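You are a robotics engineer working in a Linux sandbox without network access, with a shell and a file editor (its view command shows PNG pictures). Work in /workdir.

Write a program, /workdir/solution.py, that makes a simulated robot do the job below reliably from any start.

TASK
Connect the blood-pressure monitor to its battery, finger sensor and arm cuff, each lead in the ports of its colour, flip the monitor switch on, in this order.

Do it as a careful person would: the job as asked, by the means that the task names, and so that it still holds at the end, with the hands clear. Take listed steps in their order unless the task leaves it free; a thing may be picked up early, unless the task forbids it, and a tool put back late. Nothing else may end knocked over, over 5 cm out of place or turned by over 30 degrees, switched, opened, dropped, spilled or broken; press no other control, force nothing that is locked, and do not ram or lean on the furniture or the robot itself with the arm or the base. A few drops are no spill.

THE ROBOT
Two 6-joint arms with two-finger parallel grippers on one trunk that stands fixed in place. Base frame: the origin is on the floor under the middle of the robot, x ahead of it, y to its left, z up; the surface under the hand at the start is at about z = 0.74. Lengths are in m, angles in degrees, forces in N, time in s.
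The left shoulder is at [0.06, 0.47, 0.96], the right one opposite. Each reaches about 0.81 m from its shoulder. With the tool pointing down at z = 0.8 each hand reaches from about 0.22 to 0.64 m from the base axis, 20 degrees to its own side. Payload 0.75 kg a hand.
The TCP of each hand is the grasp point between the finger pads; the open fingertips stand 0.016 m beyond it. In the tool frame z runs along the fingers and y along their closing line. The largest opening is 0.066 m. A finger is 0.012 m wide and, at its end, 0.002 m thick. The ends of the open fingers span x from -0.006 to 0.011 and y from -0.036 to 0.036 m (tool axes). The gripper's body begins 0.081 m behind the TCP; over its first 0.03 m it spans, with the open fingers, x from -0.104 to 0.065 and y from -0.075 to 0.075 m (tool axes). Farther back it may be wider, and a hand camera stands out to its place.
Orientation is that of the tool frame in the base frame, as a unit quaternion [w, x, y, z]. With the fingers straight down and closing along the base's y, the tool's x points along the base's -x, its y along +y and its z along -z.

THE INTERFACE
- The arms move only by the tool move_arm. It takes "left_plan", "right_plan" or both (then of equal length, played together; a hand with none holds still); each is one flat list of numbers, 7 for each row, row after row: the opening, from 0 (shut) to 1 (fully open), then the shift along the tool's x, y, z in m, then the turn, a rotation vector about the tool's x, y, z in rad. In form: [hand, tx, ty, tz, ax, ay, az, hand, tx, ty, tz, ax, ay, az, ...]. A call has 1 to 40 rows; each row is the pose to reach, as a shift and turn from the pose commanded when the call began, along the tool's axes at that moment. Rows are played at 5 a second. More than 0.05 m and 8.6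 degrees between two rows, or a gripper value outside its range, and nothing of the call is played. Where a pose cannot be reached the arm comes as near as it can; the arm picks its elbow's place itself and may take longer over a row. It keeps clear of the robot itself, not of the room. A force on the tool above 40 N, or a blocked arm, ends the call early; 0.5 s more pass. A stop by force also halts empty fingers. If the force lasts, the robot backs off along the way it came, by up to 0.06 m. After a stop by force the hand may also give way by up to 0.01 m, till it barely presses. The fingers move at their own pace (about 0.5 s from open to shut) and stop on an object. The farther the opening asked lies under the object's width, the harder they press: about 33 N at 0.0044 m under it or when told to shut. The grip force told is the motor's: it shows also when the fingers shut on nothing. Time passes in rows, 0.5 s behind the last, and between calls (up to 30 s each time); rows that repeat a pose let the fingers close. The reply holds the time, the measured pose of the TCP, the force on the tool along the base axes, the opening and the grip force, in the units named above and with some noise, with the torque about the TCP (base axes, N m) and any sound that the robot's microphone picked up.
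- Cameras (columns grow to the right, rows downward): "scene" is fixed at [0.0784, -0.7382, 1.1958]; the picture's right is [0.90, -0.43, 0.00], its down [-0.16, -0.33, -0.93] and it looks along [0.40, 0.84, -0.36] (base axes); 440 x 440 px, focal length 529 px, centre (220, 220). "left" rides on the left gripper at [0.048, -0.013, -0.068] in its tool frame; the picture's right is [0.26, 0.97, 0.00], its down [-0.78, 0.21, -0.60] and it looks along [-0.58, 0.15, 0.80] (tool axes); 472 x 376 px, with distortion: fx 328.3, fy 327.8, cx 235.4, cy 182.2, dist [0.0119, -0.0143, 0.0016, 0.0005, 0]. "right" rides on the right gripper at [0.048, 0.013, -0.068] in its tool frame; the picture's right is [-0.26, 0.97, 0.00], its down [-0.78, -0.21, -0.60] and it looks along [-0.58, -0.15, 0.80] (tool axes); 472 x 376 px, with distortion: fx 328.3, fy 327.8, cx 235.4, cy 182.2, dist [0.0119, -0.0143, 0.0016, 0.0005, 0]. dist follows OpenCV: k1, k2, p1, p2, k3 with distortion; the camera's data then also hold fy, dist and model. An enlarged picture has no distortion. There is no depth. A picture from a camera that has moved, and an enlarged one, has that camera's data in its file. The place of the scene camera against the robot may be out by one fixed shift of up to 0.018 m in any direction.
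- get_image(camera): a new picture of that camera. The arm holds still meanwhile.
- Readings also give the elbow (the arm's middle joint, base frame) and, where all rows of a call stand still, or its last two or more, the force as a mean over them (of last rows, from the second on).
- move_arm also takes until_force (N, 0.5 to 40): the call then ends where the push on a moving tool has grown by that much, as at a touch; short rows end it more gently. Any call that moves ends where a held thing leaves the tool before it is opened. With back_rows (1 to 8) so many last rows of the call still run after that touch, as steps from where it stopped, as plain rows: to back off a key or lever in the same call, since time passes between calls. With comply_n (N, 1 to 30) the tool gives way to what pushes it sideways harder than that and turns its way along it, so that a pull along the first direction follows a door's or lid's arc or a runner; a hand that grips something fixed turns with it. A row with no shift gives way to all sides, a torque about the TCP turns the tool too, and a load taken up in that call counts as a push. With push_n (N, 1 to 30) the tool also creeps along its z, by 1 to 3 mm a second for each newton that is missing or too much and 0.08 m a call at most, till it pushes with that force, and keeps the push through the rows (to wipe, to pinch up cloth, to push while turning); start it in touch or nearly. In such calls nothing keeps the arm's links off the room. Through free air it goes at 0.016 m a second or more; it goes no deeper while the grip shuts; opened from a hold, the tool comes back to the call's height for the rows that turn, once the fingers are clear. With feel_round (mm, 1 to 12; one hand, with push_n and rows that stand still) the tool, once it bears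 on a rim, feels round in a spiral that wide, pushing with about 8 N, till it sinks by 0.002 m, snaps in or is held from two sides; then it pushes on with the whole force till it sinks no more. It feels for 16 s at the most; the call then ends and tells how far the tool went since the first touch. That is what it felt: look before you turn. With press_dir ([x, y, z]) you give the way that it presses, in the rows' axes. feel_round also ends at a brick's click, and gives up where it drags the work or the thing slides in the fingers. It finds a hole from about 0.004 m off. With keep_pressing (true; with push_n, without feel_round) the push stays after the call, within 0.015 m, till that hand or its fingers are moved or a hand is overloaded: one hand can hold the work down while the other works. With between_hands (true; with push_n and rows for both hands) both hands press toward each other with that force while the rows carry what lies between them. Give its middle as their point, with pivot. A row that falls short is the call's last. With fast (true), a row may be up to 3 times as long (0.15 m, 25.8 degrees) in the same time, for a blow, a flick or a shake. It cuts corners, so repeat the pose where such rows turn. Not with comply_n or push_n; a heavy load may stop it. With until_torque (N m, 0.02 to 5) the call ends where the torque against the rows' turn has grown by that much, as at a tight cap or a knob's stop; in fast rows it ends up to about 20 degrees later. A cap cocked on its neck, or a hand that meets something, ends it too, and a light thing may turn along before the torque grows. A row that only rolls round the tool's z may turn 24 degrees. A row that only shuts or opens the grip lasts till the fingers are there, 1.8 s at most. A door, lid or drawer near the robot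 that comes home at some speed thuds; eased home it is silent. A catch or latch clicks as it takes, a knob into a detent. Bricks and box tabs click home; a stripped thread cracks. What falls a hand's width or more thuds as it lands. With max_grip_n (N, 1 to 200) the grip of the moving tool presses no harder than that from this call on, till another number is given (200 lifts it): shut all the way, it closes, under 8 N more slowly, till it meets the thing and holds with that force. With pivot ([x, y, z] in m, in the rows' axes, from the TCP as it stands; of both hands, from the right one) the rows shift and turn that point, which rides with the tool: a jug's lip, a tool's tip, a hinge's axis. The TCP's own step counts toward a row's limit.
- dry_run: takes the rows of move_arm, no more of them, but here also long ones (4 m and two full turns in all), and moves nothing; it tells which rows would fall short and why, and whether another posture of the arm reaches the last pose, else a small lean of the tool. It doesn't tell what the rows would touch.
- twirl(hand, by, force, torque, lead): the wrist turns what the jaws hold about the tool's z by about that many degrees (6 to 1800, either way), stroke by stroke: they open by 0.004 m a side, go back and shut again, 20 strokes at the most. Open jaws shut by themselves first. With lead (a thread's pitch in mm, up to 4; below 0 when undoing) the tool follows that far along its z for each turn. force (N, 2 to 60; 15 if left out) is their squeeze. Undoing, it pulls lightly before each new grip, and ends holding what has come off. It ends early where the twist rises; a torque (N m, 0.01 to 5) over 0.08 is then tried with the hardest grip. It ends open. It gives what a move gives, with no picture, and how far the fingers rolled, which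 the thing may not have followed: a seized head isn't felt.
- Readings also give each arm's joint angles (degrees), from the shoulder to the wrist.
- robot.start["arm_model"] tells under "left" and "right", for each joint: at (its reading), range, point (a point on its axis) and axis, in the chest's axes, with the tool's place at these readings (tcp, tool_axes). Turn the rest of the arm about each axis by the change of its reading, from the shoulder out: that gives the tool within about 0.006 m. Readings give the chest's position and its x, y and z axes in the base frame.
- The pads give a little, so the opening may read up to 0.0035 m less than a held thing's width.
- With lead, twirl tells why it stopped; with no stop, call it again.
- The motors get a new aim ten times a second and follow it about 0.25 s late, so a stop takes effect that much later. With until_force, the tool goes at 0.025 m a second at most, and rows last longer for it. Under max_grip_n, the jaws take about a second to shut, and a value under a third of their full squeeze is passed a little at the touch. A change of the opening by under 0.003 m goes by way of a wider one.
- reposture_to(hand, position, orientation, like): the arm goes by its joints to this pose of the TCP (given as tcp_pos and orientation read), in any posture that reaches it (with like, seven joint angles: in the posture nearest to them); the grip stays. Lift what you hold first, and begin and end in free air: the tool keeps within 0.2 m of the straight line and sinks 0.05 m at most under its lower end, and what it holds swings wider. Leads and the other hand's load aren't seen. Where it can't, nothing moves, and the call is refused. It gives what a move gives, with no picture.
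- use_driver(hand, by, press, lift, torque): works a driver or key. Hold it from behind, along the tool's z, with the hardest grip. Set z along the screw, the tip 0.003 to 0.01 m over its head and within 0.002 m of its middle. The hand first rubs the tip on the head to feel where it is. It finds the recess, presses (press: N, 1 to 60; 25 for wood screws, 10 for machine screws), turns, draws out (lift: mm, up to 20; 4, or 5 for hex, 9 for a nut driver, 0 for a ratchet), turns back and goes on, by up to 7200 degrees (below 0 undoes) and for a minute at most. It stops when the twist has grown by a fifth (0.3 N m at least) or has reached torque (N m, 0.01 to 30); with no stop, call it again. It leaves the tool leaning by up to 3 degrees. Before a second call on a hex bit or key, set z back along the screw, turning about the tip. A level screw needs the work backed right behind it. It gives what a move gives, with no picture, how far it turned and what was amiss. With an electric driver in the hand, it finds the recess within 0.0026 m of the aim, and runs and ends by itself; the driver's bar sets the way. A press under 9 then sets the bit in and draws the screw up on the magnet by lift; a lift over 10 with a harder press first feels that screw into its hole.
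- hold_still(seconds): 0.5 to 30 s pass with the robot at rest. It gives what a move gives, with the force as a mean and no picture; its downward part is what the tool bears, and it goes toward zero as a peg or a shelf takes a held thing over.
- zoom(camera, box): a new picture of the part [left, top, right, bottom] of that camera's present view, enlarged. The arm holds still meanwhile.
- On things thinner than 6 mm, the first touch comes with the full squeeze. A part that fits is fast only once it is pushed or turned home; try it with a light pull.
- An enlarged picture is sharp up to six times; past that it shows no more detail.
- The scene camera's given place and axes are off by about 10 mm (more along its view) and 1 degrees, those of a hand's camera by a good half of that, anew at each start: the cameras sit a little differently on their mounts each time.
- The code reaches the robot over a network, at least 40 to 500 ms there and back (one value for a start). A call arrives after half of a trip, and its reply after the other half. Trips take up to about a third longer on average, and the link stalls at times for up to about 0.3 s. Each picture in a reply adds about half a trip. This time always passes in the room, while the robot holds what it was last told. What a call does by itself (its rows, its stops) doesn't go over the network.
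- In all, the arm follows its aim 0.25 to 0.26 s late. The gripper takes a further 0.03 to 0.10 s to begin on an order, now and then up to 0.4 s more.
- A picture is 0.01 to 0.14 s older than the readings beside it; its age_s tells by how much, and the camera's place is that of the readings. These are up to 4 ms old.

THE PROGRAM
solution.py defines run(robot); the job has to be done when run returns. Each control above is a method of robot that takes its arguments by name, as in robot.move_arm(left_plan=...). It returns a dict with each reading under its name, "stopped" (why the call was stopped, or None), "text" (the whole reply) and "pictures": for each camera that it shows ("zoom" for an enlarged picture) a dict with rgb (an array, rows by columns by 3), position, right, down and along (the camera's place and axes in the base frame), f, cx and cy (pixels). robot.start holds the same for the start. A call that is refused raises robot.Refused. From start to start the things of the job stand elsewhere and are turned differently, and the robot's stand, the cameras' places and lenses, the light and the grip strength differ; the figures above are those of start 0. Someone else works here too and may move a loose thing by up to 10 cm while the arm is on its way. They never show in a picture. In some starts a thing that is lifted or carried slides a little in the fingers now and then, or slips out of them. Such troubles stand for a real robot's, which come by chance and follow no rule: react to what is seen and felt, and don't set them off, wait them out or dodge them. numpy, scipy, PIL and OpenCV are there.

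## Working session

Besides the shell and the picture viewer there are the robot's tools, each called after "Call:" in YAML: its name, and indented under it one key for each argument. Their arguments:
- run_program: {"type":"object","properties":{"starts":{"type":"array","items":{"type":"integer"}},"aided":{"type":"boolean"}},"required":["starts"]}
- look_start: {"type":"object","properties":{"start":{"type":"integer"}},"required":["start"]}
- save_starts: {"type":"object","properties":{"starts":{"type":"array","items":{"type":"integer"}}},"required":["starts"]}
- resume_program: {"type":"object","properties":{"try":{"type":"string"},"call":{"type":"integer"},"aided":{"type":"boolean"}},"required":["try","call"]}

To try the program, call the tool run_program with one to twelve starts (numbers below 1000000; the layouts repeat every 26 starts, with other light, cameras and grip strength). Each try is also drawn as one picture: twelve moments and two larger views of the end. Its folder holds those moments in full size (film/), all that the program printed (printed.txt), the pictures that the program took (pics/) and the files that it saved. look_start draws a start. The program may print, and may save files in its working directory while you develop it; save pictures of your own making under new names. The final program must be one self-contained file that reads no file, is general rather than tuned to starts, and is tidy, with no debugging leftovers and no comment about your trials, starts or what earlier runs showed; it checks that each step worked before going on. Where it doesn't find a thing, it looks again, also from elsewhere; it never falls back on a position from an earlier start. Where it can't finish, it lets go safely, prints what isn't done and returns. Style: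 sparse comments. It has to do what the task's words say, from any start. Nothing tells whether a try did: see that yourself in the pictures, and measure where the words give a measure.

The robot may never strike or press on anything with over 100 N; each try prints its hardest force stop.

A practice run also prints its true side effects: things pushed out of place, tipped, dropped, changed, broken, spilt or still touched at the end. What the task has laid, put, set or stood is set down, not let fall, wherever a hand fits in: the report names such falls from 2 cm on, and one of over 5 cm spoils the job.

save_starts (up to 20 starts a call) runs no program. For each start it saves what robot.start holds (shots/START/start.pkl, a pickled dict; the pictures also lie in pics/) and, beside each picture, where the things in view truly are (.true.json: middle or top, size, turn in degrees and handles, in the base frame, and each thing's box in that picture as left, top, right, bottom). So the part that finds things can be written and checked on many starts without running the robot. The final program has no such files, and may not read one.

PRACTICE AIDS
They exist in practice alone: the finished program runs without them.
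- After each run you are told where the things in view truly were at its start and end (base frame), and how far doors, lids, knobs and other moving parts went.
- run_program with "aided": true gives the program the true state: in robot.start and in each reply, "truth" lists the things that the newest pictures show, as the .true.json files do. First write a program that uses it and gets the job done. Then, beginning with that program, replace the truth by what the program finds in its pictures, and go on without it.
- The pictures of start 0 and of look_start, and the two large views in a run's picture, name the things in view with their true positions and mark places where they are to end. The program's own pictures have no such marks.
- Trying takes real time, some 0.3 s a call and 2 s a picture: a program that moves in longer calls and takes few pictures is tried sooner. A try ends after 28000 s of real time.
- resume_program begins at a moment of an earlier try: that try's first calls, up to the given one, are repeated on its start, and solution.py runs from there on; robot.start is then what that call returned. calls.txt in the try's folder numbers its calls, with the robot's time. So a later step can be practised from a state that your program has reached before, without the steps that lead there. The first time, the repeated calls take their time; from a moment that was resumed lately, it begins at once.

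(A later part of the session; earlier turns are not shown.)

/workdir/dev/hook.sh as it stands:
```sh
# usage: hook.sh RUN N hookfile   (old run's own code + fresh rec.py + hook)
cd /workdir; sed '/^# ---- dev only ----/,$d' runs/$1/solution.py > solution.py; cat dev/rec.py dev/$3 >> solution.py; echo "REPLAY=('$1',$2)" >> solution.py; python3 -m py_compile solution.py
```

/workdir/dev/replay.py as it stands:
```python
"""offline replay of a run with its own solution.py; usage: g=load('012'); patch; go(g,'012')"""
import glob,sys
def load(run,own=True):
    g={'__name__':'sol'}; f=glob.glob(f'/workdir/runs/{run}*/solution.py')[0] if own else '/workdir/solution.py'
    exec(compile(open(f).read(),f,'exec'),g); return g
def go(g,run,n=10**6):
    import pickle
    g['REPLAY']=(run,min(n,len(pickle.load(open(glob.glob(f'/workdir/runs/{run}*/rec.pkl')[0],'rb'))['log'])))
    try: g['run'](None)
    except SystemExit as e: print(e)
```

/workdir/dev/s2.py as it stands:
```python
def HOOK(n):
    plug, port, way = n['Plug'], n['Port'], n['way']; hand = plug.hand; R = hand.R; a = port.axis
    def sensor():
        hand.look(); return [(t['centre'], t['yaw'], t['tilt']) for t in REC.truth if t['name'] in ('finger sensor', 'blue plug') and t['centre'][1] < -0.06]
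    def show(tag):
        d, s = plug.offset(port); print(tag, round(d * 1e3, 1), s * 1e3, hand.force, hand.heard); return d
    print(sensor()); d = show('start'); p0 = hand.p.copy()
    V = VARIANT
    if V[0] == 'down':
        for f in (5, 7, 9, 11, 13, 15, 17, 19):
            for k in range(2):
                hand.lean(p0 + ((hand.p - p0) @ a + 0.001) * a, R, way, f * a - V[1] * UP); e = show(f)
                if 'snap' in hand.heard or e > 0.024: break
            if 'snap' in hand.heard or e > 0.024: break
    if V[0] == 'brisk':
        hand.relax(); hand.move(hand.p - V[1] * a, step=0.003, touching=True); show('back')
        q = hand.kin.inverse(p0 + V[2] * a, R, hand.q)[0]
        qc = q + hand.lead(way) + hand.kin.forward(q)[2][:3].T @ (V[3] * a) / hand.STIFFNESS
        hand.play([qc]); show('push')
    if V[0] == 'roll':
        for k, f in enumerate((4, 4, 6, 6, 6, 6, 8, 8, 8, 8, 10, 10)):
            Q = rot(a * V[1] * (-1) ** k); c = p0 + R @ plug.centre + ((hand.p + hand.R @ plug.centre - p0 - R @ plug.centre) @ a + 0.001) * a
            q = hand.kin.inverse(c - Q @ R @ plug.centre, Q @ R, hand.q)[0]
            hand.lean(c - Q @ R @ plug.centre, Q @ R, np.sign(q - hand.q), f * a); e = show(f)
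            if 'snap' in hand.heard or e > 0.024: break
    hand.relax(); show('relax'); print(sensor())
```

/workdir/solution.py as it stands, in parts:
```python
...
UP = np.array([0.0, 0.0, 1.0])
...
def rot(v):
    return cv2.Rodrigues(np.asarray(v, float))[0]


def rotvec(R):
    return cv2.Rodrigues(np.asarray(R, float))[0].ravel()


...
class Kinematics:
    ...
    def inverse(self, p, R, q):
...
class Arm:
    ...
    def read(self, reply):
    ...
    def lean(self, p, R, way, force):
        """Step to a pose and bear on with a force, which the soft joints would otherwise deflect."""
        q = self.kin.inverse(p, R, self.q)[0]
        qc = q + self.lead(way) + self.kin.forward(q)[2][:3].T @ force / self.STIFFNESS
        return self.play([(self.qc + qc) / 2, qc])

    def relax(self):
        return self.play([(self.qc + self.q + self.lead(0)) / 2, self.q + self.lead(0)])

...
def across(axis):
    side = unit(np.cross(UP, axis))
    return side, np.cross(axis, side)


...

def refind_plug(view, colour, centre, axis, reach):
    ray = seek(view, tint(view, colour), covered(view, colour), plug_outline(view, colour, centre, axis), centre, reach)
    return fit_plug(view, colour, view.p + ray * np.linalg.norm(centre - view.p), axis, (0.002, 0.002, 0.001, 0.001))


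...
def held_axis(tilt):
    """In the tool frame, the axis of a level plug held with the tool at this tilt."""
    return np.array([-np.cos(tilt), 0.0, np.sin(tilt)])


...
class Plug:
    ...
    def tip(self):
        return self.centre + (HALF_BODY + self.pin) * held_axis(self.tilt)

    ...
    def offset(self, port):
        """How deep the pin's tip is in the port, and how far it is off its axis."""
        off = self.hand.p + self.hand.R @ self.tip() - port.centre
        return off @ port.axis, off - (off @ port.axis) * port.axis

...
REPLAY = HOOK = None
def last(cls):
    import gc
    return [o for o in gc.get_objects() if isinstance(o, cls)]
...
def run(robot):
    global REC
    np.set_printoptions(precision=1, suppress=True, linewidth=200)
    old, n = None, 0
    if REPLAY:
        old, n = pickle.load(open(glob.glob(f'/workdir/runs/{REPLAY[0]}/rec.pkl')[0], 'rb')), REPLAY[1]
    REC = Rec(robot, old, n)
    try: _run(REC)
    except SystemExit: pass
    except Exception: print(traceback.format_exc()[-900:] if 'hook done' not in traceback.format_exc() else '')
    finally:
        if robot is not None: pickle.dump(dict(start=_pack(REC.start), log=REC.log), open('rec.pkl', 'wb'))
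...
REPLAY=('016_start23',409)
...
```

Call:
resume_program:
  try: "016_start23"
  call: 409
  aided: true

```text
start 23: the program ran to its end; ended at 603 s after 17 calls; force stops 0; side effects: vm blue lead b is still touched; picture: runs/018_start23/film.png
truly, at the start (base frame, m): orange lead middle [0.307, -0.055, 0.743]; orange plug middle [0.449, -0.046, 0.747], turned -99.0 degrees; orange plug middle [0.44, -0.105, 0.747], turned -99.0 degrees; black lead middle [0.269, 0.185, 0.743]; black plug middle [0.399, 0.205, 0.747], turned -94.0 degrees; black plug middle [0.395, 0.145, 0.747], turned -94.0 degrees; blue lead middle [0.277, -0.247, 0.743]; blue plug middle [0.379, -0.159, 0.746], turned -62.0 degrees; blue plug middle [0.407, -0.212, 0.746], turned -62.0 degrees; monitor switch middle [0.544, -0.011, 0.915], turned to -10.0 degrees (shut -10.0, open 10.0); arm cuff middle [0.583, -0.277, 0.854], turned -89.0 degrees; finger sensor middle [0.589, -0.117, 0.798], turned -95.0 degrees; blood-pressure monitor middle [0.576, 0.073, 0.843], turned -92.0 degrees
truly, at the end (base frame, m): orange lead middle [0.28, -0.024, 0.743]; orange plug middle [0.383, 0.118, 0.748], turned -54.0 degrees; orange plug middle [0.44, -0.105, 0.748], turned -100.0 degrees; black lead middle [0.376, 0.214, 0.76]; black plug middle [0.509, 0.28, 0.785], turned -84.0 degrees; black plug middle [0.498, 0.15, 0.785], turned -92.0 degrees; blue lead middle [0.358, -0.039, 0.76]; blue plug middle [0.497, 0.0, 0.785], turned -92.0 degrees; blue plug middle [0.478, -0.12, 0.783], turned -98.0 degrees; monitor switch middle [0.544, -0.011, 0.915], turned to -10.0 degrees (shut -10.0, open 10.0); finger sensor middle [0.558, -0.131, 0.798], turned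 -97.0 degrees; arm cuff middle [0.583, -0.277, 0.854], turned -89.0 degrees; blood-pressure monitor middle [0.576, 0.073, 0.843], turned -92.0 degrees; battery pack middle [0.588, 0.287, 0.808], turned -86.0 degrees; control knob middle [0.335, 0.515, 0.749], turned 90.0 degrees; water float middle [0.425, 0.53, 0.752], turned -90.0 degrees
truly, parts that move: monitor switch turns from -10 (shut) to 10 (open) degrees: -10 at the start, -10 to -10 on the way, -10 at the end
[([0.462, -0.112, 0.785], -100.0, 90), ([0.543, -0.125, 0.798], -99.0, 0)]
start 9.3 [ 0.2  0.8 -0.7] [-17.  -14.3   8.9] 
5 10.4 [ 0.4  1.8 -2.3] [-8.9 -1.2 11.2] 
5 10.5 [ 0.4  1.8 -2.5] [-12.8  -8.2  11.6] 
7 10.5 [ 0.4  1.8 -2.8] [-13.8  -4.6  12.8] 
7 10.6 [ 0.4  1.8 -2.9] [-13.   -3.5  11.1] 
9 10.8 [ 0.4  1.8 -3.1] [-13.7  -1.9  11.9] 
9 10.8 [ 0.4  1.8 -3.2] [-13.3  -1.6  11.4] 
11 10.8 [ 0.4  1.8 -3.4] [-16.8  -2.6  11.6] 
11 10.9 [ 0.4  1.7 -3.4] [-18.2  -1.5  12.9] 
13 11.0 [ 0.5  1.8 -3.5] [-16.6  -0.8  10.6] 
13 11.1 [ 0.5  1.9 -3.5] [-14.1   3.7  10.8] 
15 12.9 [ 0.3  1.1 -3.6] [-18.8  -2.1  12.5] 
15 15.2 [ 0.2  0.4 -3.8] [-19.4  -5.7   9.7] 
17 21.4 [-0.2 -1.9 -4.1] [-15.8  -2.6   9.7] 
17 27.3 [-0.4 -3.  -4.4] [-19.1  -6.9   9.3] 
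relax 27.4 [-0.3 -3.  -4.4] [-1.6 -2.9  1. ] 
[([0.478, -0.12, 0.783], -98.0, 94), ([0.558, -0.131, 0.798], -97.0, 0)]
```

```bash
cd /workdir; sh dev/hook.sh 016_start23 409 s2.py; echo "VARIANT=('brisk',0.006,0.012,10)" >> solution.py
```

```text
(no output)
```

Call:
resume_program:
  try: "016_start23"
  call: 409
  aided: true

```text
start 23: the program ran to its end; ended at 590 s after 6 calls; force stops 0; side effects: vm blue lead b is still touched; picture: runs/019_start23/film.png
truly, at the start (base frame, m): orange lead middle [0.307, -0.055, 0.743]; orange plug middle [0.449, -0.046, 0.747], turned -99.0 degrees; orange plug middle [0.44, -0.105, 0.747], turned -99.0 degrees; black lead middle [0.269, 0.185, 0.743]; black plug middle [0.399, 0.205, 0.747], turned -94.0 degrees; black plug middle [0.395, 0.145, 0.747], turned -94.0 degrees; blue lead middle [0.277, -0.247, 0.743]; blue plug middle [0.379, -0.159, 0.746], turned -62.0 degrees; blue plug middle [0.407, -0.212, 0.746], turned -62.0 degrees; monitor switch middle [0.544, -0.011, 0.915], turned to -10.0 degrees (shut -10.0, open 10.0); arm cuff middle [0.583, -0.277, 0.854], turned -89.0 degrees; finger sensor middle [0.589, -0.117, 0.798], turned -95.0 degrees; blood-pressure monitor middle [0.576, 0.073, 0.843], turned -92.0 degrees
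truly, at the end (base frame, m): orange lead middle [0.28, -0.024, 0.743]; orange plug middle [0.383, 0.118, 0.748], turned -54.0 degrees; orange plug middle [0.44, -0.105, 0.748], turned -100.0 degrees; black lead middle [0.376, 0.214, 0.76]; black plug middle [0.509, 0.28, 0.785], turned -84.0 degrees; black plug middle [0.498, 0.15, 0.785], turned -92.0 degrees; blue lead middle [0.359, -0.039, 0.762]; blue plug middle [0.497, 0.0, 0.785], turned -92.0 degrees; blue plug middle [0.479, -0.119, 0.785], turned -100.0 degrees; monitor switch middle [0.544, -0.011, 0.915], turned to -10.0 degrees (shut -10.0, open 10.0); finger sensor middle [0.561, -0.131, 0.798], turned -97.0 degrees; arm cuff middle [0.583, -0.277, 0.854], turned -89.0 degrees; blood-pressure monitor middle [0.576, 0.073, 0.843], turned -92.0 degrees; battery pack middle [0.588, 0.287, 0.808], turned -86.0 degrees; control knob middle [0.335, 0.515, 0.749], turned 90.0 degrees; water float middle [0.425, 0.53, 0.752], turned -90.0 degrees
truly, parts that move: monitor switch turns from -10 (shut) to 10 (open) degrees: -10 at the start, -10 to -10 on the way, -10 at the end
[([0.462, -0.112, 0.785], -100.0, 90), ([0.543, -0.125, 0.798], -99.0, 0)]
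start 9.3 [ 0.2  0.8 -0.7] [-17.  -14.3   8.9] 
back 5.2 [ 0.3  1.5 -1.2] [11.1 13.3 -9.4] 
push 27.7 [-0.4 -3.  -2. ] [-11.5 -12.3   1.8] 
relax 28.1 [-0.4 -2.8 -2.2] [-2.  -2.7 -0.8] 
[([0.479, -0.119, 0.785], -100.0, 90), ([0.561, -0.131, 0.798], -97.0, 0)]
```

```bash
cd /workdir; sh dev/hook.sh 016_start23 409 s2.py; echo "VARIANT=('roll',0.1)" >> solution.py
```

```text
(no output)
```

Call:
resume_program:
  try: "016_start23"
  call: 409
  aided: true

```text
start 23: the program ran to its end; ended at 600 s after 11 calls; force stops 0; side effects: vm blue lead b is still touched; picture: runs/020_start23/film.png
truly, at the start (base frame, m): orange lead middle [0.307, -0.055, 0.743]; orange plug middle [0.449, -0.046, 0.747], turned -99.0 degrees; orange plug middle [0.44, -0.105, 0.747], turned -99.0 degrees; black lead middle [0.269, 0.185, 0.743]; black plug middle [0.399, 0.205, 0.747], turned -94.0 degrees; black plug middle [0.395, 0.145, 0.747], turned -94.0 degrees; blue lead middle [0.277, -0.247, 0.743]; blue plug middle [0.379, -0.159, 0.746], turned -62.0 degrees; blue plug middle [0.407, -0.212, 0.746], turned -62.0 degrees; monitor switch middle [0.544, -0.011, 0.915], turned to -10.0 degrees (shut -10.0, open 10.0); arm cuff middle [0.583, -0.277, 0.854], turned -89.0 degrees; finger sensor middle [0.589, -0.117, 0.798], turned -95.0 degrees; blood-pressure monitor middle [0.576, 0.073, 0.843], turned -92.0 degrees
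truly, at the end (base frame, m): orange lead middle [0.28, -0.024, 0.743]; orange plug middle [0.383, 0.118, 0.748], turned -54.0 degrees; orange plug middle [0.44, -0.105, 0.748], turned -100.0 degrees; black lead middle [0.376, 0.214, 0.76]; black plug middle [0.509, 0.28, 0.785], turned -84.0 degrees; black plug middle [0.498, 0.15, 0.785], turned -92.0 degrees; blue lead middle [0.358, -0.04, 0.762]; blue plug middle [0.497, 0.0, 0.785], turned -92.0 degrees; blue plug middle [0.476, -0.118, 0.785], turned -99.0 degrees; monitor switch middle [0.544, -0.011, 0.915], turned to -10.0 degrees (shut -10.0, open 10.0); finger sensor middle [0.556, -0.13, 0.798], turned -98.0 degrees; arm cuff middle [0.583, -0.277, 0.854], turned -89.0 degrees; blood-pressure monitor middle [0.576, 0.073, 0.843], turned -92.0 degrees; battery pack middle [0.588, 0.287, 0.808], turned -86.0 degrees; control knob middle [0.335, 0.515, 0.749], turned 90.0 degrees; water float middle [0.425, 0.53, 0.752], turned -90.0 degrees
truly, parts that move: monitor switch turns from -10 (shut) to 10 (open) degrees: -10 at the start, -10 to -10 on the way, -10 at the end
[([0.462, -0.112, 0.785], -100.0, 90), ([0.543, -0.125, 0.798], -99.0, 0)]
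start 9.3 [ 0.2  0.8 -0.7] [-17.  -14.3   8.9] 
4 9.5 [ 0.5  2.2 -2.8] [  5.2  17.7 -10.7] 
4 11.1 [-0.  -0.4 -1.4] [-10.3 -13.8   3.7] 
6 11.1 [ 0.4  1.4 -3. ] [ 0.9 15.  -8.9] 
6 14.6 [-0.1 -0.9 -1.6] [-12.  -14.4   4.2] 
6 14.8 [ 0.3  1.2 -3.1] [ 1.1 15.2 -9.5] 
6 18.5 [-0.2 -1.8 -1.6] [ -9.9 -14.4   3.4] 
8 20.0 [ 0.4  1.3 -3.3] [ 2.6 15.9 -9.7] 
8 25.4 [-0.3 -2.2 -1.7] [-11.5 -13.9   3.1] 
relax 25.3 [-0.3 -2.3 -1.7] [ 1.1  1.1 -1.3] 
[([0.476, -0.118, 0.785], -99.0, 90), ([0.556, -0.13, 0.798], -98.0, 0)]
```

```bash
cd /workdir; python3 - <<'E'
s=open('dev/s2.py').read()
s=s.replace("    hand.relax(); show('relax')","""    if V[0] == 'servo':
        side = across(a)[0]; Q = rot(side * V[2]); mouth = plug.tip() - 0.005 * held_axis(plug.tilt)
        F = 4 * a; R2 = Q @ R
        way = way.copy()
        if V[2]:
            dq = hand.kin.inverse(p0 + R @ mouth - R2 @ mouth, R2, hand.q)[0] - hand.q; way[3:] = np.sign(dq[3:])
        for k in range(22):
            off = hand.p + hand.R @ mouth - port.centre; off = off - (off @ a) * a + V[1] * UP
            F = F - np.clip(1200 * off, -1.5, 1.5) + (k > 2) * 1.0 * a
            hand.lean(hand.p + hand.R @ mouth - R2 @ mouth + 0.0005 * a, R2, way, F); e = show(f'{F @ a:.0f} {F @ side:.1f} {F[2]:.1f} {np.degrees(rotvec(hand.R @ R.T) @ side):.1f}')
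            if 'snap' in hand.heard or e > 0.024: break
    hand.relax(); show('relax')""")
open('dev/s2.py','w').write(s)
E
sh dev/hook.sh 016_start23 409 s2.py; echo "VARIANT=('servo',0.0035,0.07)" >> solution.py
```

```text
(no output)
```

Call:
resume_program:
  try: "016_start23"
  call: 409
  aided: true

```text
start 23: the program ran to its end; ended at 600 s after 11 calls; force stops 0; side effects: vm blue lead b is still touched; picture: runs/021_start23/film.png
truly, at the start (base frame, m): orange lead middle [0.307, -0.055, 0.743]; orange plug middle [0.449, -0.046, 0.747], turned -99.0 degrees; orange plug middle [0.44, -0.105, 0.747], turned -99.0 degrees; black lead middle [0.269, 0.185, 0.743]; black plug middle [0.399, 0.205, 0.747], turned -94.0 degrees; black plug middle [0.395, 0.145, 0.747], turned -94.0 degrees; blue lead middle [0.277, -0.247, 0.743]; blue plug middle [0.379, -0.159, 0.746], turned -62.0 degrees; blue plug middle [0.407, -0.212, 0.746], turned -62.0 degrees; monitor switch middle [0.544, -0.011, 0.915], turned to -10.0 degrees (shut -10.0, open 10.0); arm cuff middle [0.583, -0.277, 0.854], turned -89.0 degrees; finger sensor middle [0.589, -0.117, 0.798], turned -95.0 degrees; blood-pressure monitor middle [0.576, 0.073, 0.843], turned -92.0 degrees
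truly, at the end (base frame, m): orange lead middle [0.28, -0.024, 0.743]; orange plug middle [0.383, 0.118, 0.748], turned -54.0 degrees; orange plug middle [0.44, -0.105, 0.748], turned -100.0 degrees; black lead middle [0.376, 0.214, 0.76]; black plug middle [0.509, 0.28, 0.785], turned -84.0 degrees; black plug middle [0.498, 0.15, 0.785], turned -92.0 degrees; blue lead middle [0.36, -0.043, 0.76]; blue plug middle [0.497, 0.0, 0.785], turned -92.0 degrees; blue plug middle [0.481, -0.127, 0.784], turned -99.0 degrees; monitor switch middle [0.544, -0.011, 0.915], turned to -10.0 degrees (shut -10.0, open 10.0); finger sensor middle [0.561, -0.136, 0.798], turned -95.0 degrees; arm cuff middle [0.583, -0.277, 0.854], turned -89.0 degrees; blood-pressure monitor middle [0.576, 0.073, 0.843], turned -92.0 degrees; battery pack middle [0.588, 0.287, 0.808], turned -86.0 degrees; control knob middle [0.335, 0.515, 0.749], turned 90.0 degrees; water float middle [0.425, 0.53, 0.752], turned -90.0 degrees
truly, parts that move: monitor switch turns from -10 (shut) to 10 (open) degrees: -10 at the start, -10 to -10 on the way, -10 at the end
[([0.462, -0.112, 0.785], -100.0, 90), ([0.543, -0.125, 0.798], -99.0, 0)]
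start 9.3 [ 0.2  0.8 -0.7] [-17.  -14.3   8.9] 
4 -1.0 -1.3 3.7 10.5 [ 0.4  1.  -5.4] [-7.6  0.2  4.7] 
4 -2.2 0.2 3.9 10.6 [ 0.4  1.  -5.7] [-11.5  -2.3   7.4] 
4 -3.4 1.7 4.2 10.5 [ 0.4  1.  -5.7] [-17.1 -12.2   7.3] 
4 -4.7 3.2 4.3 10.6 [ 0.4  1.  -5.8] [-17.   -9.7   6.9] 
5 -6.0 4.7 4.2 11.4 [ 0.3  0.7 -5.6] [-10.5  -1.    3.3] 
6 -6.9 6.3 4.3 13.0 [ 0.3  0.4 -5.8] [-12.5   0.4  -0.3] 
7 -7.3 7.8 4.2 20.7 [-0.7 -5.2 -5.5] [-12.3  -7.3   1.8] 
8 -5.7 9.3 3.8 31.4 [ -1.8 -11.1  -5. ] [-6.5  0.6 -1.6] 
relax 31.0 [ -1.8 -11.2  -5.5] [ 3.4  1.5 -3.8] 
[([0.481, -0.127, 0.784], -99.0, 92), ([0.561, -0.136, 0.799], -95.0, 0)]
```

```bash
cd /workdir; awk '$1>=450 && $1<=462' runs/016_start0/notes.txt | cut -c1-110; sh dev/hook.sh 016_start23 409 s2.py; echo "VARIANT=('down',2.5)" >> solution.py
```

```text
450   feed 3.6 [ 0.1  0.3 -0.1] 1.8 [-11.4  -9.6   4.8]
451   feed 3.9 [ 0.1  0.3 -0.1] 2.0 [-12.2  -8.8   4.9]
452   push 2 4.0 [ 0.1  0.6 -0.2] [-11.9  -7.6   5.1]  
453   push 5 5.0 [ 0.1  0.4 -0.2] [-14.6 -12.1   4. ]  
454   push 8 7.8 [-0.1 -0.6 -0.3] [-17.3 -11.3   2.4]  
455   push 8 9.9 [-0.1 -0.4 -0.2] [-21.6 -11.3   4.7]  
456   push 8 11.2 [-0.2 -0.8 -0.3] [-17.1  -7.8   4. ]  
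457   push 8 12.0 [-0.2 -1.  -0.1] [-16.2  -7.    6. ]  
458   push 11 15.1 [-0.5 -1.9 -0.4] [-16.8  -7.7   2.3]  
459   push 11 21.0 [-1.2 -5.1 -0.2] [-20.  -12.    4.8]  
460   push 11 21.4 [-1.2 -5.1 -0.4] [-21.7  -4.8   6. ]  
461   push 14 22.7 [-1.3 -5.5 -0.4] [-24.6 -11.6   4.6]  
462 MISS blue
```

Call:
resume_program:
  try: "016_start23"
  call: 409
  aided: true

```text
start 23: the program ran to its end; ended at 601 s after 12 calls; force stops 0; side effects: vm blue lead b is still touched; picture: runs/022_start23/film.png
truly, at the start (base frame, m): orange lead middle [0.307, -0.055, 0.743]; orange plug middle [0.449, -0.046, 0.747], turned -99.0 degrees; orange plug middle [0.44, -0.105, 0.747], turned -99.0 degrees; black lead middle [0.269, 0.185, 0.743]; black plug middle [0.399, 0.205, 0.747], turned -94.0 degrees; black plug middle [0.395, 0.145, 0.747], turned -94.0 degrees; blue lead middle [0.277, -0.247, 0.743]; blue plug middle [0.379, -0.159, 0.746], turned -62.0 degrees; blue plug middle [0.407, -0.212, 0.746], turned -62.0 degrees; monitor switch middle [0.544, -0.011, 0.915], turned to -10.0 degrees (shut -10.0, open 10.0); arm cuff middle [0.583, -0.277, 0.854], turned -89.0 degrees; finger sensor middle [0.589, -0.117, 0.798], turned -95.0 degrees; blood-pressure monitor middle [0.576, 0.073, 0.843], turned -92.0 degrees
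truly, at the end (base frame, m): orange lead middle [0.28, -0.024, 0.743]; orange plug middle [0.383, 0.118, 0.748], turned -54.0 degrees; orange plug middle [0.44, -0.105, 0.748], turned -100.0 degrees; black lead middle [0.376, 0.214, 0.76]; black plug middle [0.509, 0.28, 0.785], turned -84.0 degrees; black plug middle [0.498, 0.15, 0.785], turned -92.0 degrees; blue lead middle [0.358, -0.038, 0.761]; blue plug middle [0.497, 0.0, 0.785], turned -92.0 degrees; blue plug middle [0.476, -0.119, 0.785], turned -99.0 degrees; monitor switch middle [0.544, -0.011, 0.915], turned to -10.0 degrees (shut -10.0, open 10.0); finger sensor middle [0.554, -0.129, 0.798], turned -97.0 degrees; arm cuff middle [0.583, -0.277, 0.854], turned -89.0 degrees; blood-pressure monitor middle [0.576, 0.073, 0.843], turned -92.0 degrees; battery pack middle [0.588, 0.287, 0.808], turned -86.0 degrees; control knob middle [0.335, 0.515, 0.749], turned 90.0 degrees; water float middle [0.425, 0.53, 0.752], turned -90.0 degrees
truly, parts that move: monitor switch turns from -10 (shut) to 10 (open) degrees: -10 at the start, -10 to -10 on the way, -10 at the end
[([0.462, -0.112, 0.785], -100.0, 90), ([0.543, -0.125, 0.798], -99.0, 0)]
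start 9.3 [ 0.2  0.8 -0.7] [-17.  -14.3   8.9] 
5 10.4 [ 0.5  2.2 -1.7] [-9.7 -2.9  8.1] 
5 10.4 [ 0.4  2.  -1.9] [-15.3 -10.4   8.5] 
7 10.6 [ 0.4  1.9 -2.1] [-12.2  -3.8   9.2] 
7 10.8 [ 0.4  2.  -2.1] [-16.8  -7.    8.2] 
9 11.3 [ 0.4  2.  -2.1] [-14.6  -4.6   6.9] 
9 11.4 [ 0.4  2.  -2.2] [-14.7  -2.    6.4] 
11 14.9 [ 0.3  1.3 -2.4] [-17.5 -10.2   5.5] 
11 19.3 [-0.  -0.6 -2.4] [-16.6  -7.8   5.9] 
13 24.9 [-0.4 -2.7 -2.3] [-15.   -7.2   3.9] heard: snap
relax 25.1 [-0.4 -2.7 -2.3] [ 7.9 10.1 -4.6] heard: snap
[([0.476, -0.119, 0.785], -99.0, 91), ([0.554, -0.129, 0.798], -97.0, 0)]
```

```bash
cd /workdir; sh dev/hook.sh 016_start0 456 s2.py; echo "VARIANT=('down',4.5)" >> solution.py
```

```text
(no output)
```

Call:
resume_program:
  try: "016_start0"
  call: 456
  aided: true

```text
start 0: the program ran to its end; ended at 614 s after 12 calls; force stops 0; side effects: vm blue lead b is still touched; picture: runs/023_start0/film.png
truly, at the start (base frame, m): orange lead middle [0.326, 0.118, 0.748]; orange plug middle [0.47, 0.099, 0.747], turned -110.0 degrees; orange plug middle [0.449, 0.042, 0.747], turned -110.0 degrees; black lead middle [0.262, 0.1, 0.743]; black plug middle [0.348, 0.201, 0.747], turned -54.0 degrees; black plug middle [0.384, 0.152, 0.747], turned -54.0 degrees; blue lead middle [0.319, -0.26, 0.743]; blue plug middle [0.448, -0.22, 0.746], turned -85.0 degrees; blue plug middle [0.453, -0.28, 0.746], turned -85.0 degrees; monitor switch middle [0.57, -0.014, 0.915], turned to -10.0 degrees (shut -10.0, open 10.0); finger sensor middle [0.555, -0.122, 0.798], turned -105.0 degrees; blood-pressure monitor middle [0.6, 0.07, 0.843], turned -90.0 degrees; arm cuff middle [0.593, -0.279, 0.854], turned -91.0 degrees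; battery pack middle [0.571, 0.289, 0.808], turned -79.0 degrees
truly, at the end (base frame, m): orange lead middle [0.28, 0.073, 0.744]; orange plug middle [0.447, 0.109, 0.748], turned -80.0 degrees; orange plug middle [0.395, 0.044, 0.748], turned -85.0 degrees; black lead middle [0.38, 0.187, 0.76]; black plug middle [0.492, 0.272, 0.785], turned -78.0 degrees; black plug middle [0.52, 0.145, 0.785], turned -90.0 degrees; blue lead middle [0.389, -0.047, 0.762]; blue plug middle [0.513, -0.128, 0.785], turned -103.0 degrees; monitor switch middle [0.57, -0.014, 0.915], turned to -10.0 degrees (shut -10.0, open 10.0); finger sensor middle [0.589, -0.144, 0.798], turned -102.0 degrees; arm cuff middle [0.593, -0.279, 0.854], turned -91.0 degrees; blood-pressure monitor middle [0.6, 0.07, 0.843], turned -90.0 degrees; float dome middle [0.425, 0.46, 0.757], turned 90.0 degrees; battery pack middle [0.571, 0.289, 0.808], turned -79.0 degrees; water float middle [0.425, 0.53, 0.752], turned -90.0 degrees; filter cover middle [0.52, 0.48, 0.752], turned 90.0 degrees
truly, parts that move: monitor switch turns from -10 (shut) to 10 (open) degrees: -10 at the start, -10 to -10 on the way, -10 at the end
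[([0.509, -0.127, 0.785], -104.0, 89), ([0.589, -0.144, 0.798], -102.0, 0)]
start 11.2 [-0.2 -0.8 -0.3] [-17.1  -7.8   4. ] 
5 13.5 [-0.2 -0.7 -0.5] [-0.1  7.8  5.4] 
5 13.5 [-0.2 -0.6 -0.5] [-10.1  -1.7   7.4] 
7 13.6 [-0.2 -0.6 -0.6] [-10.    1.4   7.7] 
7 13.6 [-0.2 -0.6 -0.6] [-10.1   1.1   7.6] 
9 13.8 [-0.2 -0.6 -0.8] [-18.1  -9.8   8. ] 
9 13.9 [-0.2 -0.6 -0.8] [-21.3  -8.3   9.7] 
11 14.4 [-0.1 -0.5 -0.8] [-17.5  -4.6   7.8] 
11 15.5 [-0.2 -0.7 -0.8] [-18.9  -4.1   8. ] 
13 17.8 [-0.1 -0.6 -0.9] [-21.6  -9.    5.6] heard: snap
relax 17.9 [-0.1 -0.3 -0.7] [-0.3 -2.  -2.5] heard: snap
[([0.513, -0.128, 0.785], -103.0, 90), ([0.589, -0.144, 0.798], -102.0, 0)]
```

```bash
cd /workdir
cd dev; cat > ds.py <<'E'
"""cache: every held / close look with the program's own state, by replaying the run"""
import sys,pickle,glob,copy,numpy as np
from replay import load
out=[]
for path in sorted(glob.glob('/workdir/runs/016_*')):
    run=path.split('/')[-1]; src=open(path+'/solution.py').read().replace("runs/{REPLAY[0]}*/","runs/{REPLAY[0]}/")
    g={'__name__':'sol'}; exec(compile(src,'s','exec'),g)
    def tr(g,col,p):
        T=[t for t in g['REC'].truth if t['name']==col+' plug']; return min(T,key=lambda t:np.linalg.norm(t['centre']-p))
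    def wrap(g=g,run=run):
        ol,ot,orf=g['Plug'].look,g['Port'].track,g['refind_plug']; last={}
        def look(self,*a,**k):
            h=self.hand; la=h.look_at
            def keep(*b):
                v=la(*b); out.append(dict(kind='held',run=run,call=len(g['REC'].log),col=self.colour,view=dict(v.__dict__),centre=self.centre.copy(),tilt=self.tilt,truth=tr(g,self.colour,h.p),R=h.R,id=id(self))); last['plug']=self; return v
            h.look_at=keep
            try: return ol(self,*a,**k)
            finally: del h.look_at
        def track(self,view,*a,**k):
            r=ot(self,view,*a,**k); out[-1].update(port=(self.centre.copy(),self.axis.copy()),depth=last['plug'].offset(self)[0],load=view.load); return r
        def refind(view,col,c,a,reach):
            r=orf(view,col,c,a,reach); out.append(dict(kind='lying',run=run,call=len(g['REC'].log),col=col,view=dict(view.__dict__),centre=c,axis=a,reach=reach,old=r,truth=tr(g,col,c))); return r
        g['Plug'].look,g['Port'].track,g['refind_plug']=look,track,refind
    wrap(); g['REPLAY']=(run,len(pickle.load(open(path+'/rec.pkl','rb'))['log']))
    try: g['run'](None)
    except SystemExit as e: print(e)
    print(run,len(out),flush=True)
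pickle.dump(out,open('/workdir/dev/ds016.pkl','wb'))
E
time python3 ds.py
```

```text
Not done: orange lead to the arm cuff, monitor switch (the orange lead would not go in)
016_start0 114
Not done: black lead to the battery, blue lead to the finger sensor, orange lead to the arm cuff, monitor switch (the black lead would not go in)
016_start11 148
016_start20 227
Not done: monitor switch (the switch is not seen to be on)
016_start23 316
016_start3 419
016_start8 533
real	3m24.621s
user	3m16.840s
sys	0m1.913s
```

```bash
cd /workdir; ls dev; cat dev/mk.sh; cat dev/lib_motion.py
```

```text
a1.py
a2.py
a3.py
a4.py
a5.py
base.py
ds.py
ds016.pkl
e1.py
h1.py
h2.py
hook.sh
ins.py
j1.py
k1.py
k2.py
k3.py
lastpics.py
lay.py
lib_hand.py
lib_motion.py
lib_vision.py
m.png
m0.png
m4.png
m8.png
mA.png
main.py
main_v2.py
mk.sh
mont.py
o1.py
o2.py
o3.py
o4.py
off.py
p1.py
pp.py
r1.py
r2.py
r3.py
rec.py
replay.py
s1.py
s2.py
sl.py
sn.py
summ.py
t1.py
t2.py
t3.py
t4.py
t5.py
t6.py
tr.py
tx.py
util.py
v1.py
v2.py
v3.py
v4.py
x1.py
cd /workdir; cat dev/lib_motion.py dev/lib_vision.py dev/lib_hand.py "$@" > solution.py; python3 -m py_compile solution.py
import copy
import itertools

import numpy as np
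import cv2
from scipy.ndimage import gaussian_filter1d, map_coordinates
from scipy.optimize import least_squares, nnls

TABLE = 0.74
UP = np.array([0.0, 0.0, 1.0])
MAX_GAP = 0.066


def unit(v):
    v = np.asarray(v, float)
    return v / np.linalg.norm(v, axis=-1, keepdims=True)


def rot(v):
    return cv2.Rodrigues(np.asarray(v, float))[0]


def rotvec(R):
    return cv2.Rodrigues(np.asarray(R, float))[0].ravel()


def orthonormal(M):
    u, _, v = np.linalg.svd(np.asarray(M, float))
    return u @ v


def heading(yaw):
    return np.array([np.cos(yaw), np.sin(yaw), 0.0])


def yaw_of(v):
    return float(np.arctan2(v[1], v[0]))


def wrap(a):
    return (a + np.pi) % (2 * np.pi) - np.pi


def attitude(yaw, tilt):
    """Tool axes with the fingers leaning from straight down toward the heading."""
    return rot(UP * yaw) @ rot([0, -tilt, 0]) @ np.diag([-1.0, 1.0, -1.0])


class Failed(Exception):
    pass


class Kinematics:
    USED = [0, 1, 3, 4, 5, 6]

    def __init__(self, start, side):
        m = start["arm_model"][side]
        C, o = np.array(start["chest axes"], float).T, np.array(start["chest position"])
        self.at = np.radians(m["at"])[self.USED]
        self.limits = np.radians(m["range"])[self.USED]
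        self.points = np.array(m["point"])[self.USED] @ C.T + o
        self.axes = unit(np.array(m["axis"])[self.USED] @ C.T)
        self.p0, self.R0 = C @ m["tcp"] + o, orthonormal(C @ np.array(m["tool_axes"]).T)

    def forward(self, q):
        R, t, axes, points = np.eye(3), np.zeros(3), [], []
        for a, p, d in zip(self.axes, self.points, q - self.at):
            axes.append(R @ a)
            points.append(R @ p + t)
            r = rot(a * d)
            t, R = t + R @ (p - r @ p), R @ r
        p, axes = R @ self.p0 + t, np.array(axes)
        return p, R @ self.R0, np.vstack([np.cross(axes, p - np.array(points)).T, axes.T])

    def inverse(self, p, R, q):
        q = np.array(q, float)
        for _ in range(30):
            a, B, J = self.forward(q)
            e = np.r_[p - a, 0.2 * rotvec(R @ B.T)]
            if np.linalg.norm(e) < 1e-5:
                break
            J[3:] *= 0.2
            d = np.linalg.solve(J.T @ J + 1e-5 * np.eye(6), J.T @ e)
            q = np.clip(q + d * min(1, 0.3 / np.abs(d).max()), *self.limits.T)
        return q, np.linalg.norm(e)


class Arm:
    """One arm, driven so that each joint's friction dead band is taken up in advance."""
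    BAND = np.radians([0.2, 1.05, 0.5, 0.35, 0.3, 0.45])
    SAG = np.radians([0.0, -1.5, -0.15, 0.0, 0.0, 0.0])
    STIFFNESS = np.array([165.0, 265.0, 300.0, 70.0, 150.0, 20.0])

    def __init__(self, robot, side):
        self.robot, self.side = robot, side
        self.kin = Kinematics(robot.start, side)
        self.opening = 1.0
        self.heard = ""
        self.read(robot.start)
        self.lead_up, self.lead_down = self.SAG + self.BAND, self.SAG - self.BAND
        self.qc = self.q + self.lead(0)

    def read(self, reply):
        s = self.side
        w, *v = unit(reply[s + "_orientation"])
        self.p = np.array(reply[s + "_tcp_pos"], float)
        self.R = rot(2 * np.arctan2(np.linalg.norm(v), w) * unit(v))
        self.q = self.kin.inverse(self.p, self.R, np.radians(reply[s + "_joint angles"])[Kinematics.USED])[0]
        self.force = np.array(reply[s + "_wrist_force"], float)
        self.gap = reply[s + "_finger_gap"]
        self.heard += " ".join(line for line in reply["text"].split("\n") if line.startswith("heard"))

    def lead(self, way):
        return (self.lead_up + self.lead_down) / 2 + (self.lead_up - self.lead_down) / 2 * way

    def play(self, commands, **options):
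        p0, R0, _ = self.kin.forward(self.qc)
        rows, last = [], self.qc
        for qc in commands:
            (a, A, _), (b, B, _) = self.kin.forward(last), self.kin.forward(qc)
            n = int(max(np.linalg.norm(b - a) / 0.045, np.linalg.norm(rotvec(A.T @ B)) / 0.14)) + 1
            for k in range(1, n + 1):
                p, R, _ = self.kin.forward(last + (qc - last) * k / n)
                rows.append([self.opening, *(R0.T @ (p - p0)), *rotvec(R0.T @ R)])
            last = qc
        reply = self.robot.move_arm(**{self.side + "_plan": np.ravel(rows).tolist()}, **options)
        self.read(reply)
        self.qc = last
        if "commanded pose is now the measured one" in reply["text"]:
            self.qc = self.q + self.lead(0)
        return reply

    def line(self, p, R, step, q=None):
        q = self.q if q is None else q
        p0, R0, _ = self.kin.forward(q)
        turn = rotvec(R0.T @ R)
        n = int(max(np.linalg.norm(p - p0) / step, np.linalg.norm(turn) / min(4 * step, 0.11))) + 1
        path = []
        for k in range(1, n + 1):
            q, miss = self.kin.inverse(p0 + (p - p0) * k / n, R0 @ rot(turn * k / n), q)
            if miss > 1e-3 or abs(q[4]) < 0.06:
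                return None
            path.append(q)
        return path

    def follow(self, path, learn=False, **options):
        for i in range(0, len(path), 24):
            before, part = self.q, path[i:i + 24]
            steps = np.diff([before] + part, axis=0)
            ways = np.clip(steps / np.radians(0.03), -1, 1)
            reply = self.play([q + self.lead(w) for q, w in zip(part, ways)], **options)
            if reply["stopped"]:
                return reply
        if learn and not self.bearing():
            lag = self.qc - self.q
            self.lead_up += 0.7 * (ways[-1] >= 1) * (lag - self.lead_up)
            self.lead_down += 0.7 * (ways[-1] <= -1) * (lag - self.lead_down)
        return reply

    def bearing(self):
        return self.force[2] > 13

    def move(self, p, R=None, step=0.03, touching=False):
        path = self.line(np.asarray(p, float), self.R if R is None else R, step)
        if path is None:
            raise Failed("pose out of reach")
        if self.follow(path, learn=step <= 0.01 and not touching)["stopped"] and not touching:
            raise Failed("stopped on the way")

    def settle(self, p, tol=0.001, tries=2):
        """Fine positioning with the three big joints alone."""
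        for _ in range(tries):
            if self.bearing():
                p = np.r_[p[:2], max(p[2], self.p[2] + 0.0005)]
            if np.linalg.norm(p - self.p) < tol:
                break
            J = self.kin.forward(self.q)[2][:3, :3]
            dq = np.linalg.solve(J, p - self.p)
            dq[np.abs(dq) * np.linalg.norm(J, axis=0) < tol / 2] = 0
            self.follow([self.q + np.r_[dq, 0, 0, 0]], learn=True)

    def onward(self, q, point, shift, axis, way):
        """Turns of the three big joints, none against its way, that best shift a point of the tool."""
        weight = 4 * np.eye(3) - 3 * np.outer(axis, axis)
        _, R, J = self.kin.forward(q)
        J = J[:3, :3] + np.cross(J[3:, :3].T, R @ point).T
        return np.r_[way[:3] * nnls(weight @ J * way[:3], weight @ shift)[0], 0, 0, 0]

    def engage(self, point, goal, axis, way):
        """Bring a point of the tool toward a goal, leaving each big joint taken up in its way."""
        shift = goal - self.p - self.R @ point
        q = self.q + self.onward(self.q + self.onward(self.q, point, shift, axis, way) / 2, point, shift, axis, way)
        qc = np.r_[(q + self.lead(way))[:3], self.qc[3:]]
        self.play([self.qc + (qc - self.qc) * k for k in (0.4, 0.8, 1)])
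        error = 0.8 * np.r_[(q - self.q)[:3], 0, 0, 0]
        self.lead_up += error * (way > 0)
        self.lead_down += error * (way < 0)

    def creep(self, point, shift, axis, way):
        """A small further step with joints that are already taken up."""
        return self.play([self.qc + self.onward(self.q, point, shift, axis, way)])

    def lean(self, p, R, way, force):
        """Step to a pose and bear on with a force, which the soft joints would otherwise deflect."""
        q = self.kin.inverse(p, R, self.q)[0]
        qc = q + self.lead(way) + self.kin.forward(q)[2][:3].T @ force / self.STIFFNESS
        return self.play([(self.qc + qc) / 2, qc])

    def relax(self):
        return self.play([(self.qc + self.q + self.lead(0)) / 2, self.q + self.lead(0)])

    def reposture(self, q):
        p, R, _ = self.kin.forward(q)
        turn = rotvec(R)
        half = np.linalg.norm(turn) / 2
        self.read(self.robot.reposture_to(hand=self.side, position=p.tolist(), like=np.degrees(np.insert(q, 2, 0)).tolist(),
                                          orientation=[np.cos(half), *(np.sin(half) * unit(turn))]))
        self.qc = self.kin.inverse(p, R, self.q)[0]

    def grip(self, gap, **options):
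        self.opening = float(np.clip(gap / MAX_GAP, 0, 1))
        return self.play([self.qc] * 3, **options)


class View:
    def __init__(self, d):
        self.rgb = np.asarray(d["rgb"])
        self.p = np.array(d["position"], float)
        self.R = orthonormal(np.array([d["right"], d["down"], d["along"]]).T)
        self.K = np.array([[d["f"], 0, d["cx"]], [0, d.get("fy", d["f"]), d["cy"]], [0, 0, 1.0]])
        self.dist = np.array(d.get("dist", np.zeros(5)), float)
        self.f = d["f"]
        self.white = self.hand = self.load = None

    def moved(self, R, shift):
        view = copy.copy(self)
        view.p, view.R = R @ self.p + shift, R @ self.R
        return view

    def finger_mask(self, sides=(-1, 1)):
        mask = np.zeros(self.rgb.shape[:2], np.uint8)
        p, R, gap = self.hand
        for side in sides:
            c = finger_corners(gap, side)
            far = [c[1] + 4.5 * (c[0] - c[1]), c[3] + 4.2 * (c[4] - c[3]), c[2] + [0.0143, side * 0.0065, -0.068],
                   [-0.02, side * (gap / 2 + 0.035), -0.06]]
            C = (p + np.vstack([c, far]) @ R.T - self.p) @ self.R
            uv = C[:, :2] / C[:, 2:] * self.f + self.K[:2, 2]
            cv2.fillConvexPoly(mask, cv2.convexHull(np.round(uv).astype(np.int32)), 1)
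        if self.load is not None:
            cv2.fillConvexPoly(mask, cv2.convexHull(np.round(self.pixels(self.load)).astype(np.int32)), 1)
        return cv2.dilate(mask, np.ones((7, 7), np.uint8)).astype(np.float32)

    def pixels(self, P):
        C = (np.asarray(P, float).reshape(-1, 3) - self.p) @ self.R
        return cv2.projectPoints(C, np.zeros(3), np.zeros(3), self.K, self.dist)[0].reshape(-1, 2)

    def rays(self, uv):
        n = cv2.undistortPoints(np.asarray(uv, float).reshape(-1, 1, 2), self.K, self.dist).reshape(-1, 2)
        return np.c_[n, np.ones(len(n))] @ self.R.T

    def on_level(self, uv, z):
        d = self.rays(uv)
        return self.p + d * ((z - self.p[2]) / np.minimum(d[:, 2], -1e-3))[:, None]
```

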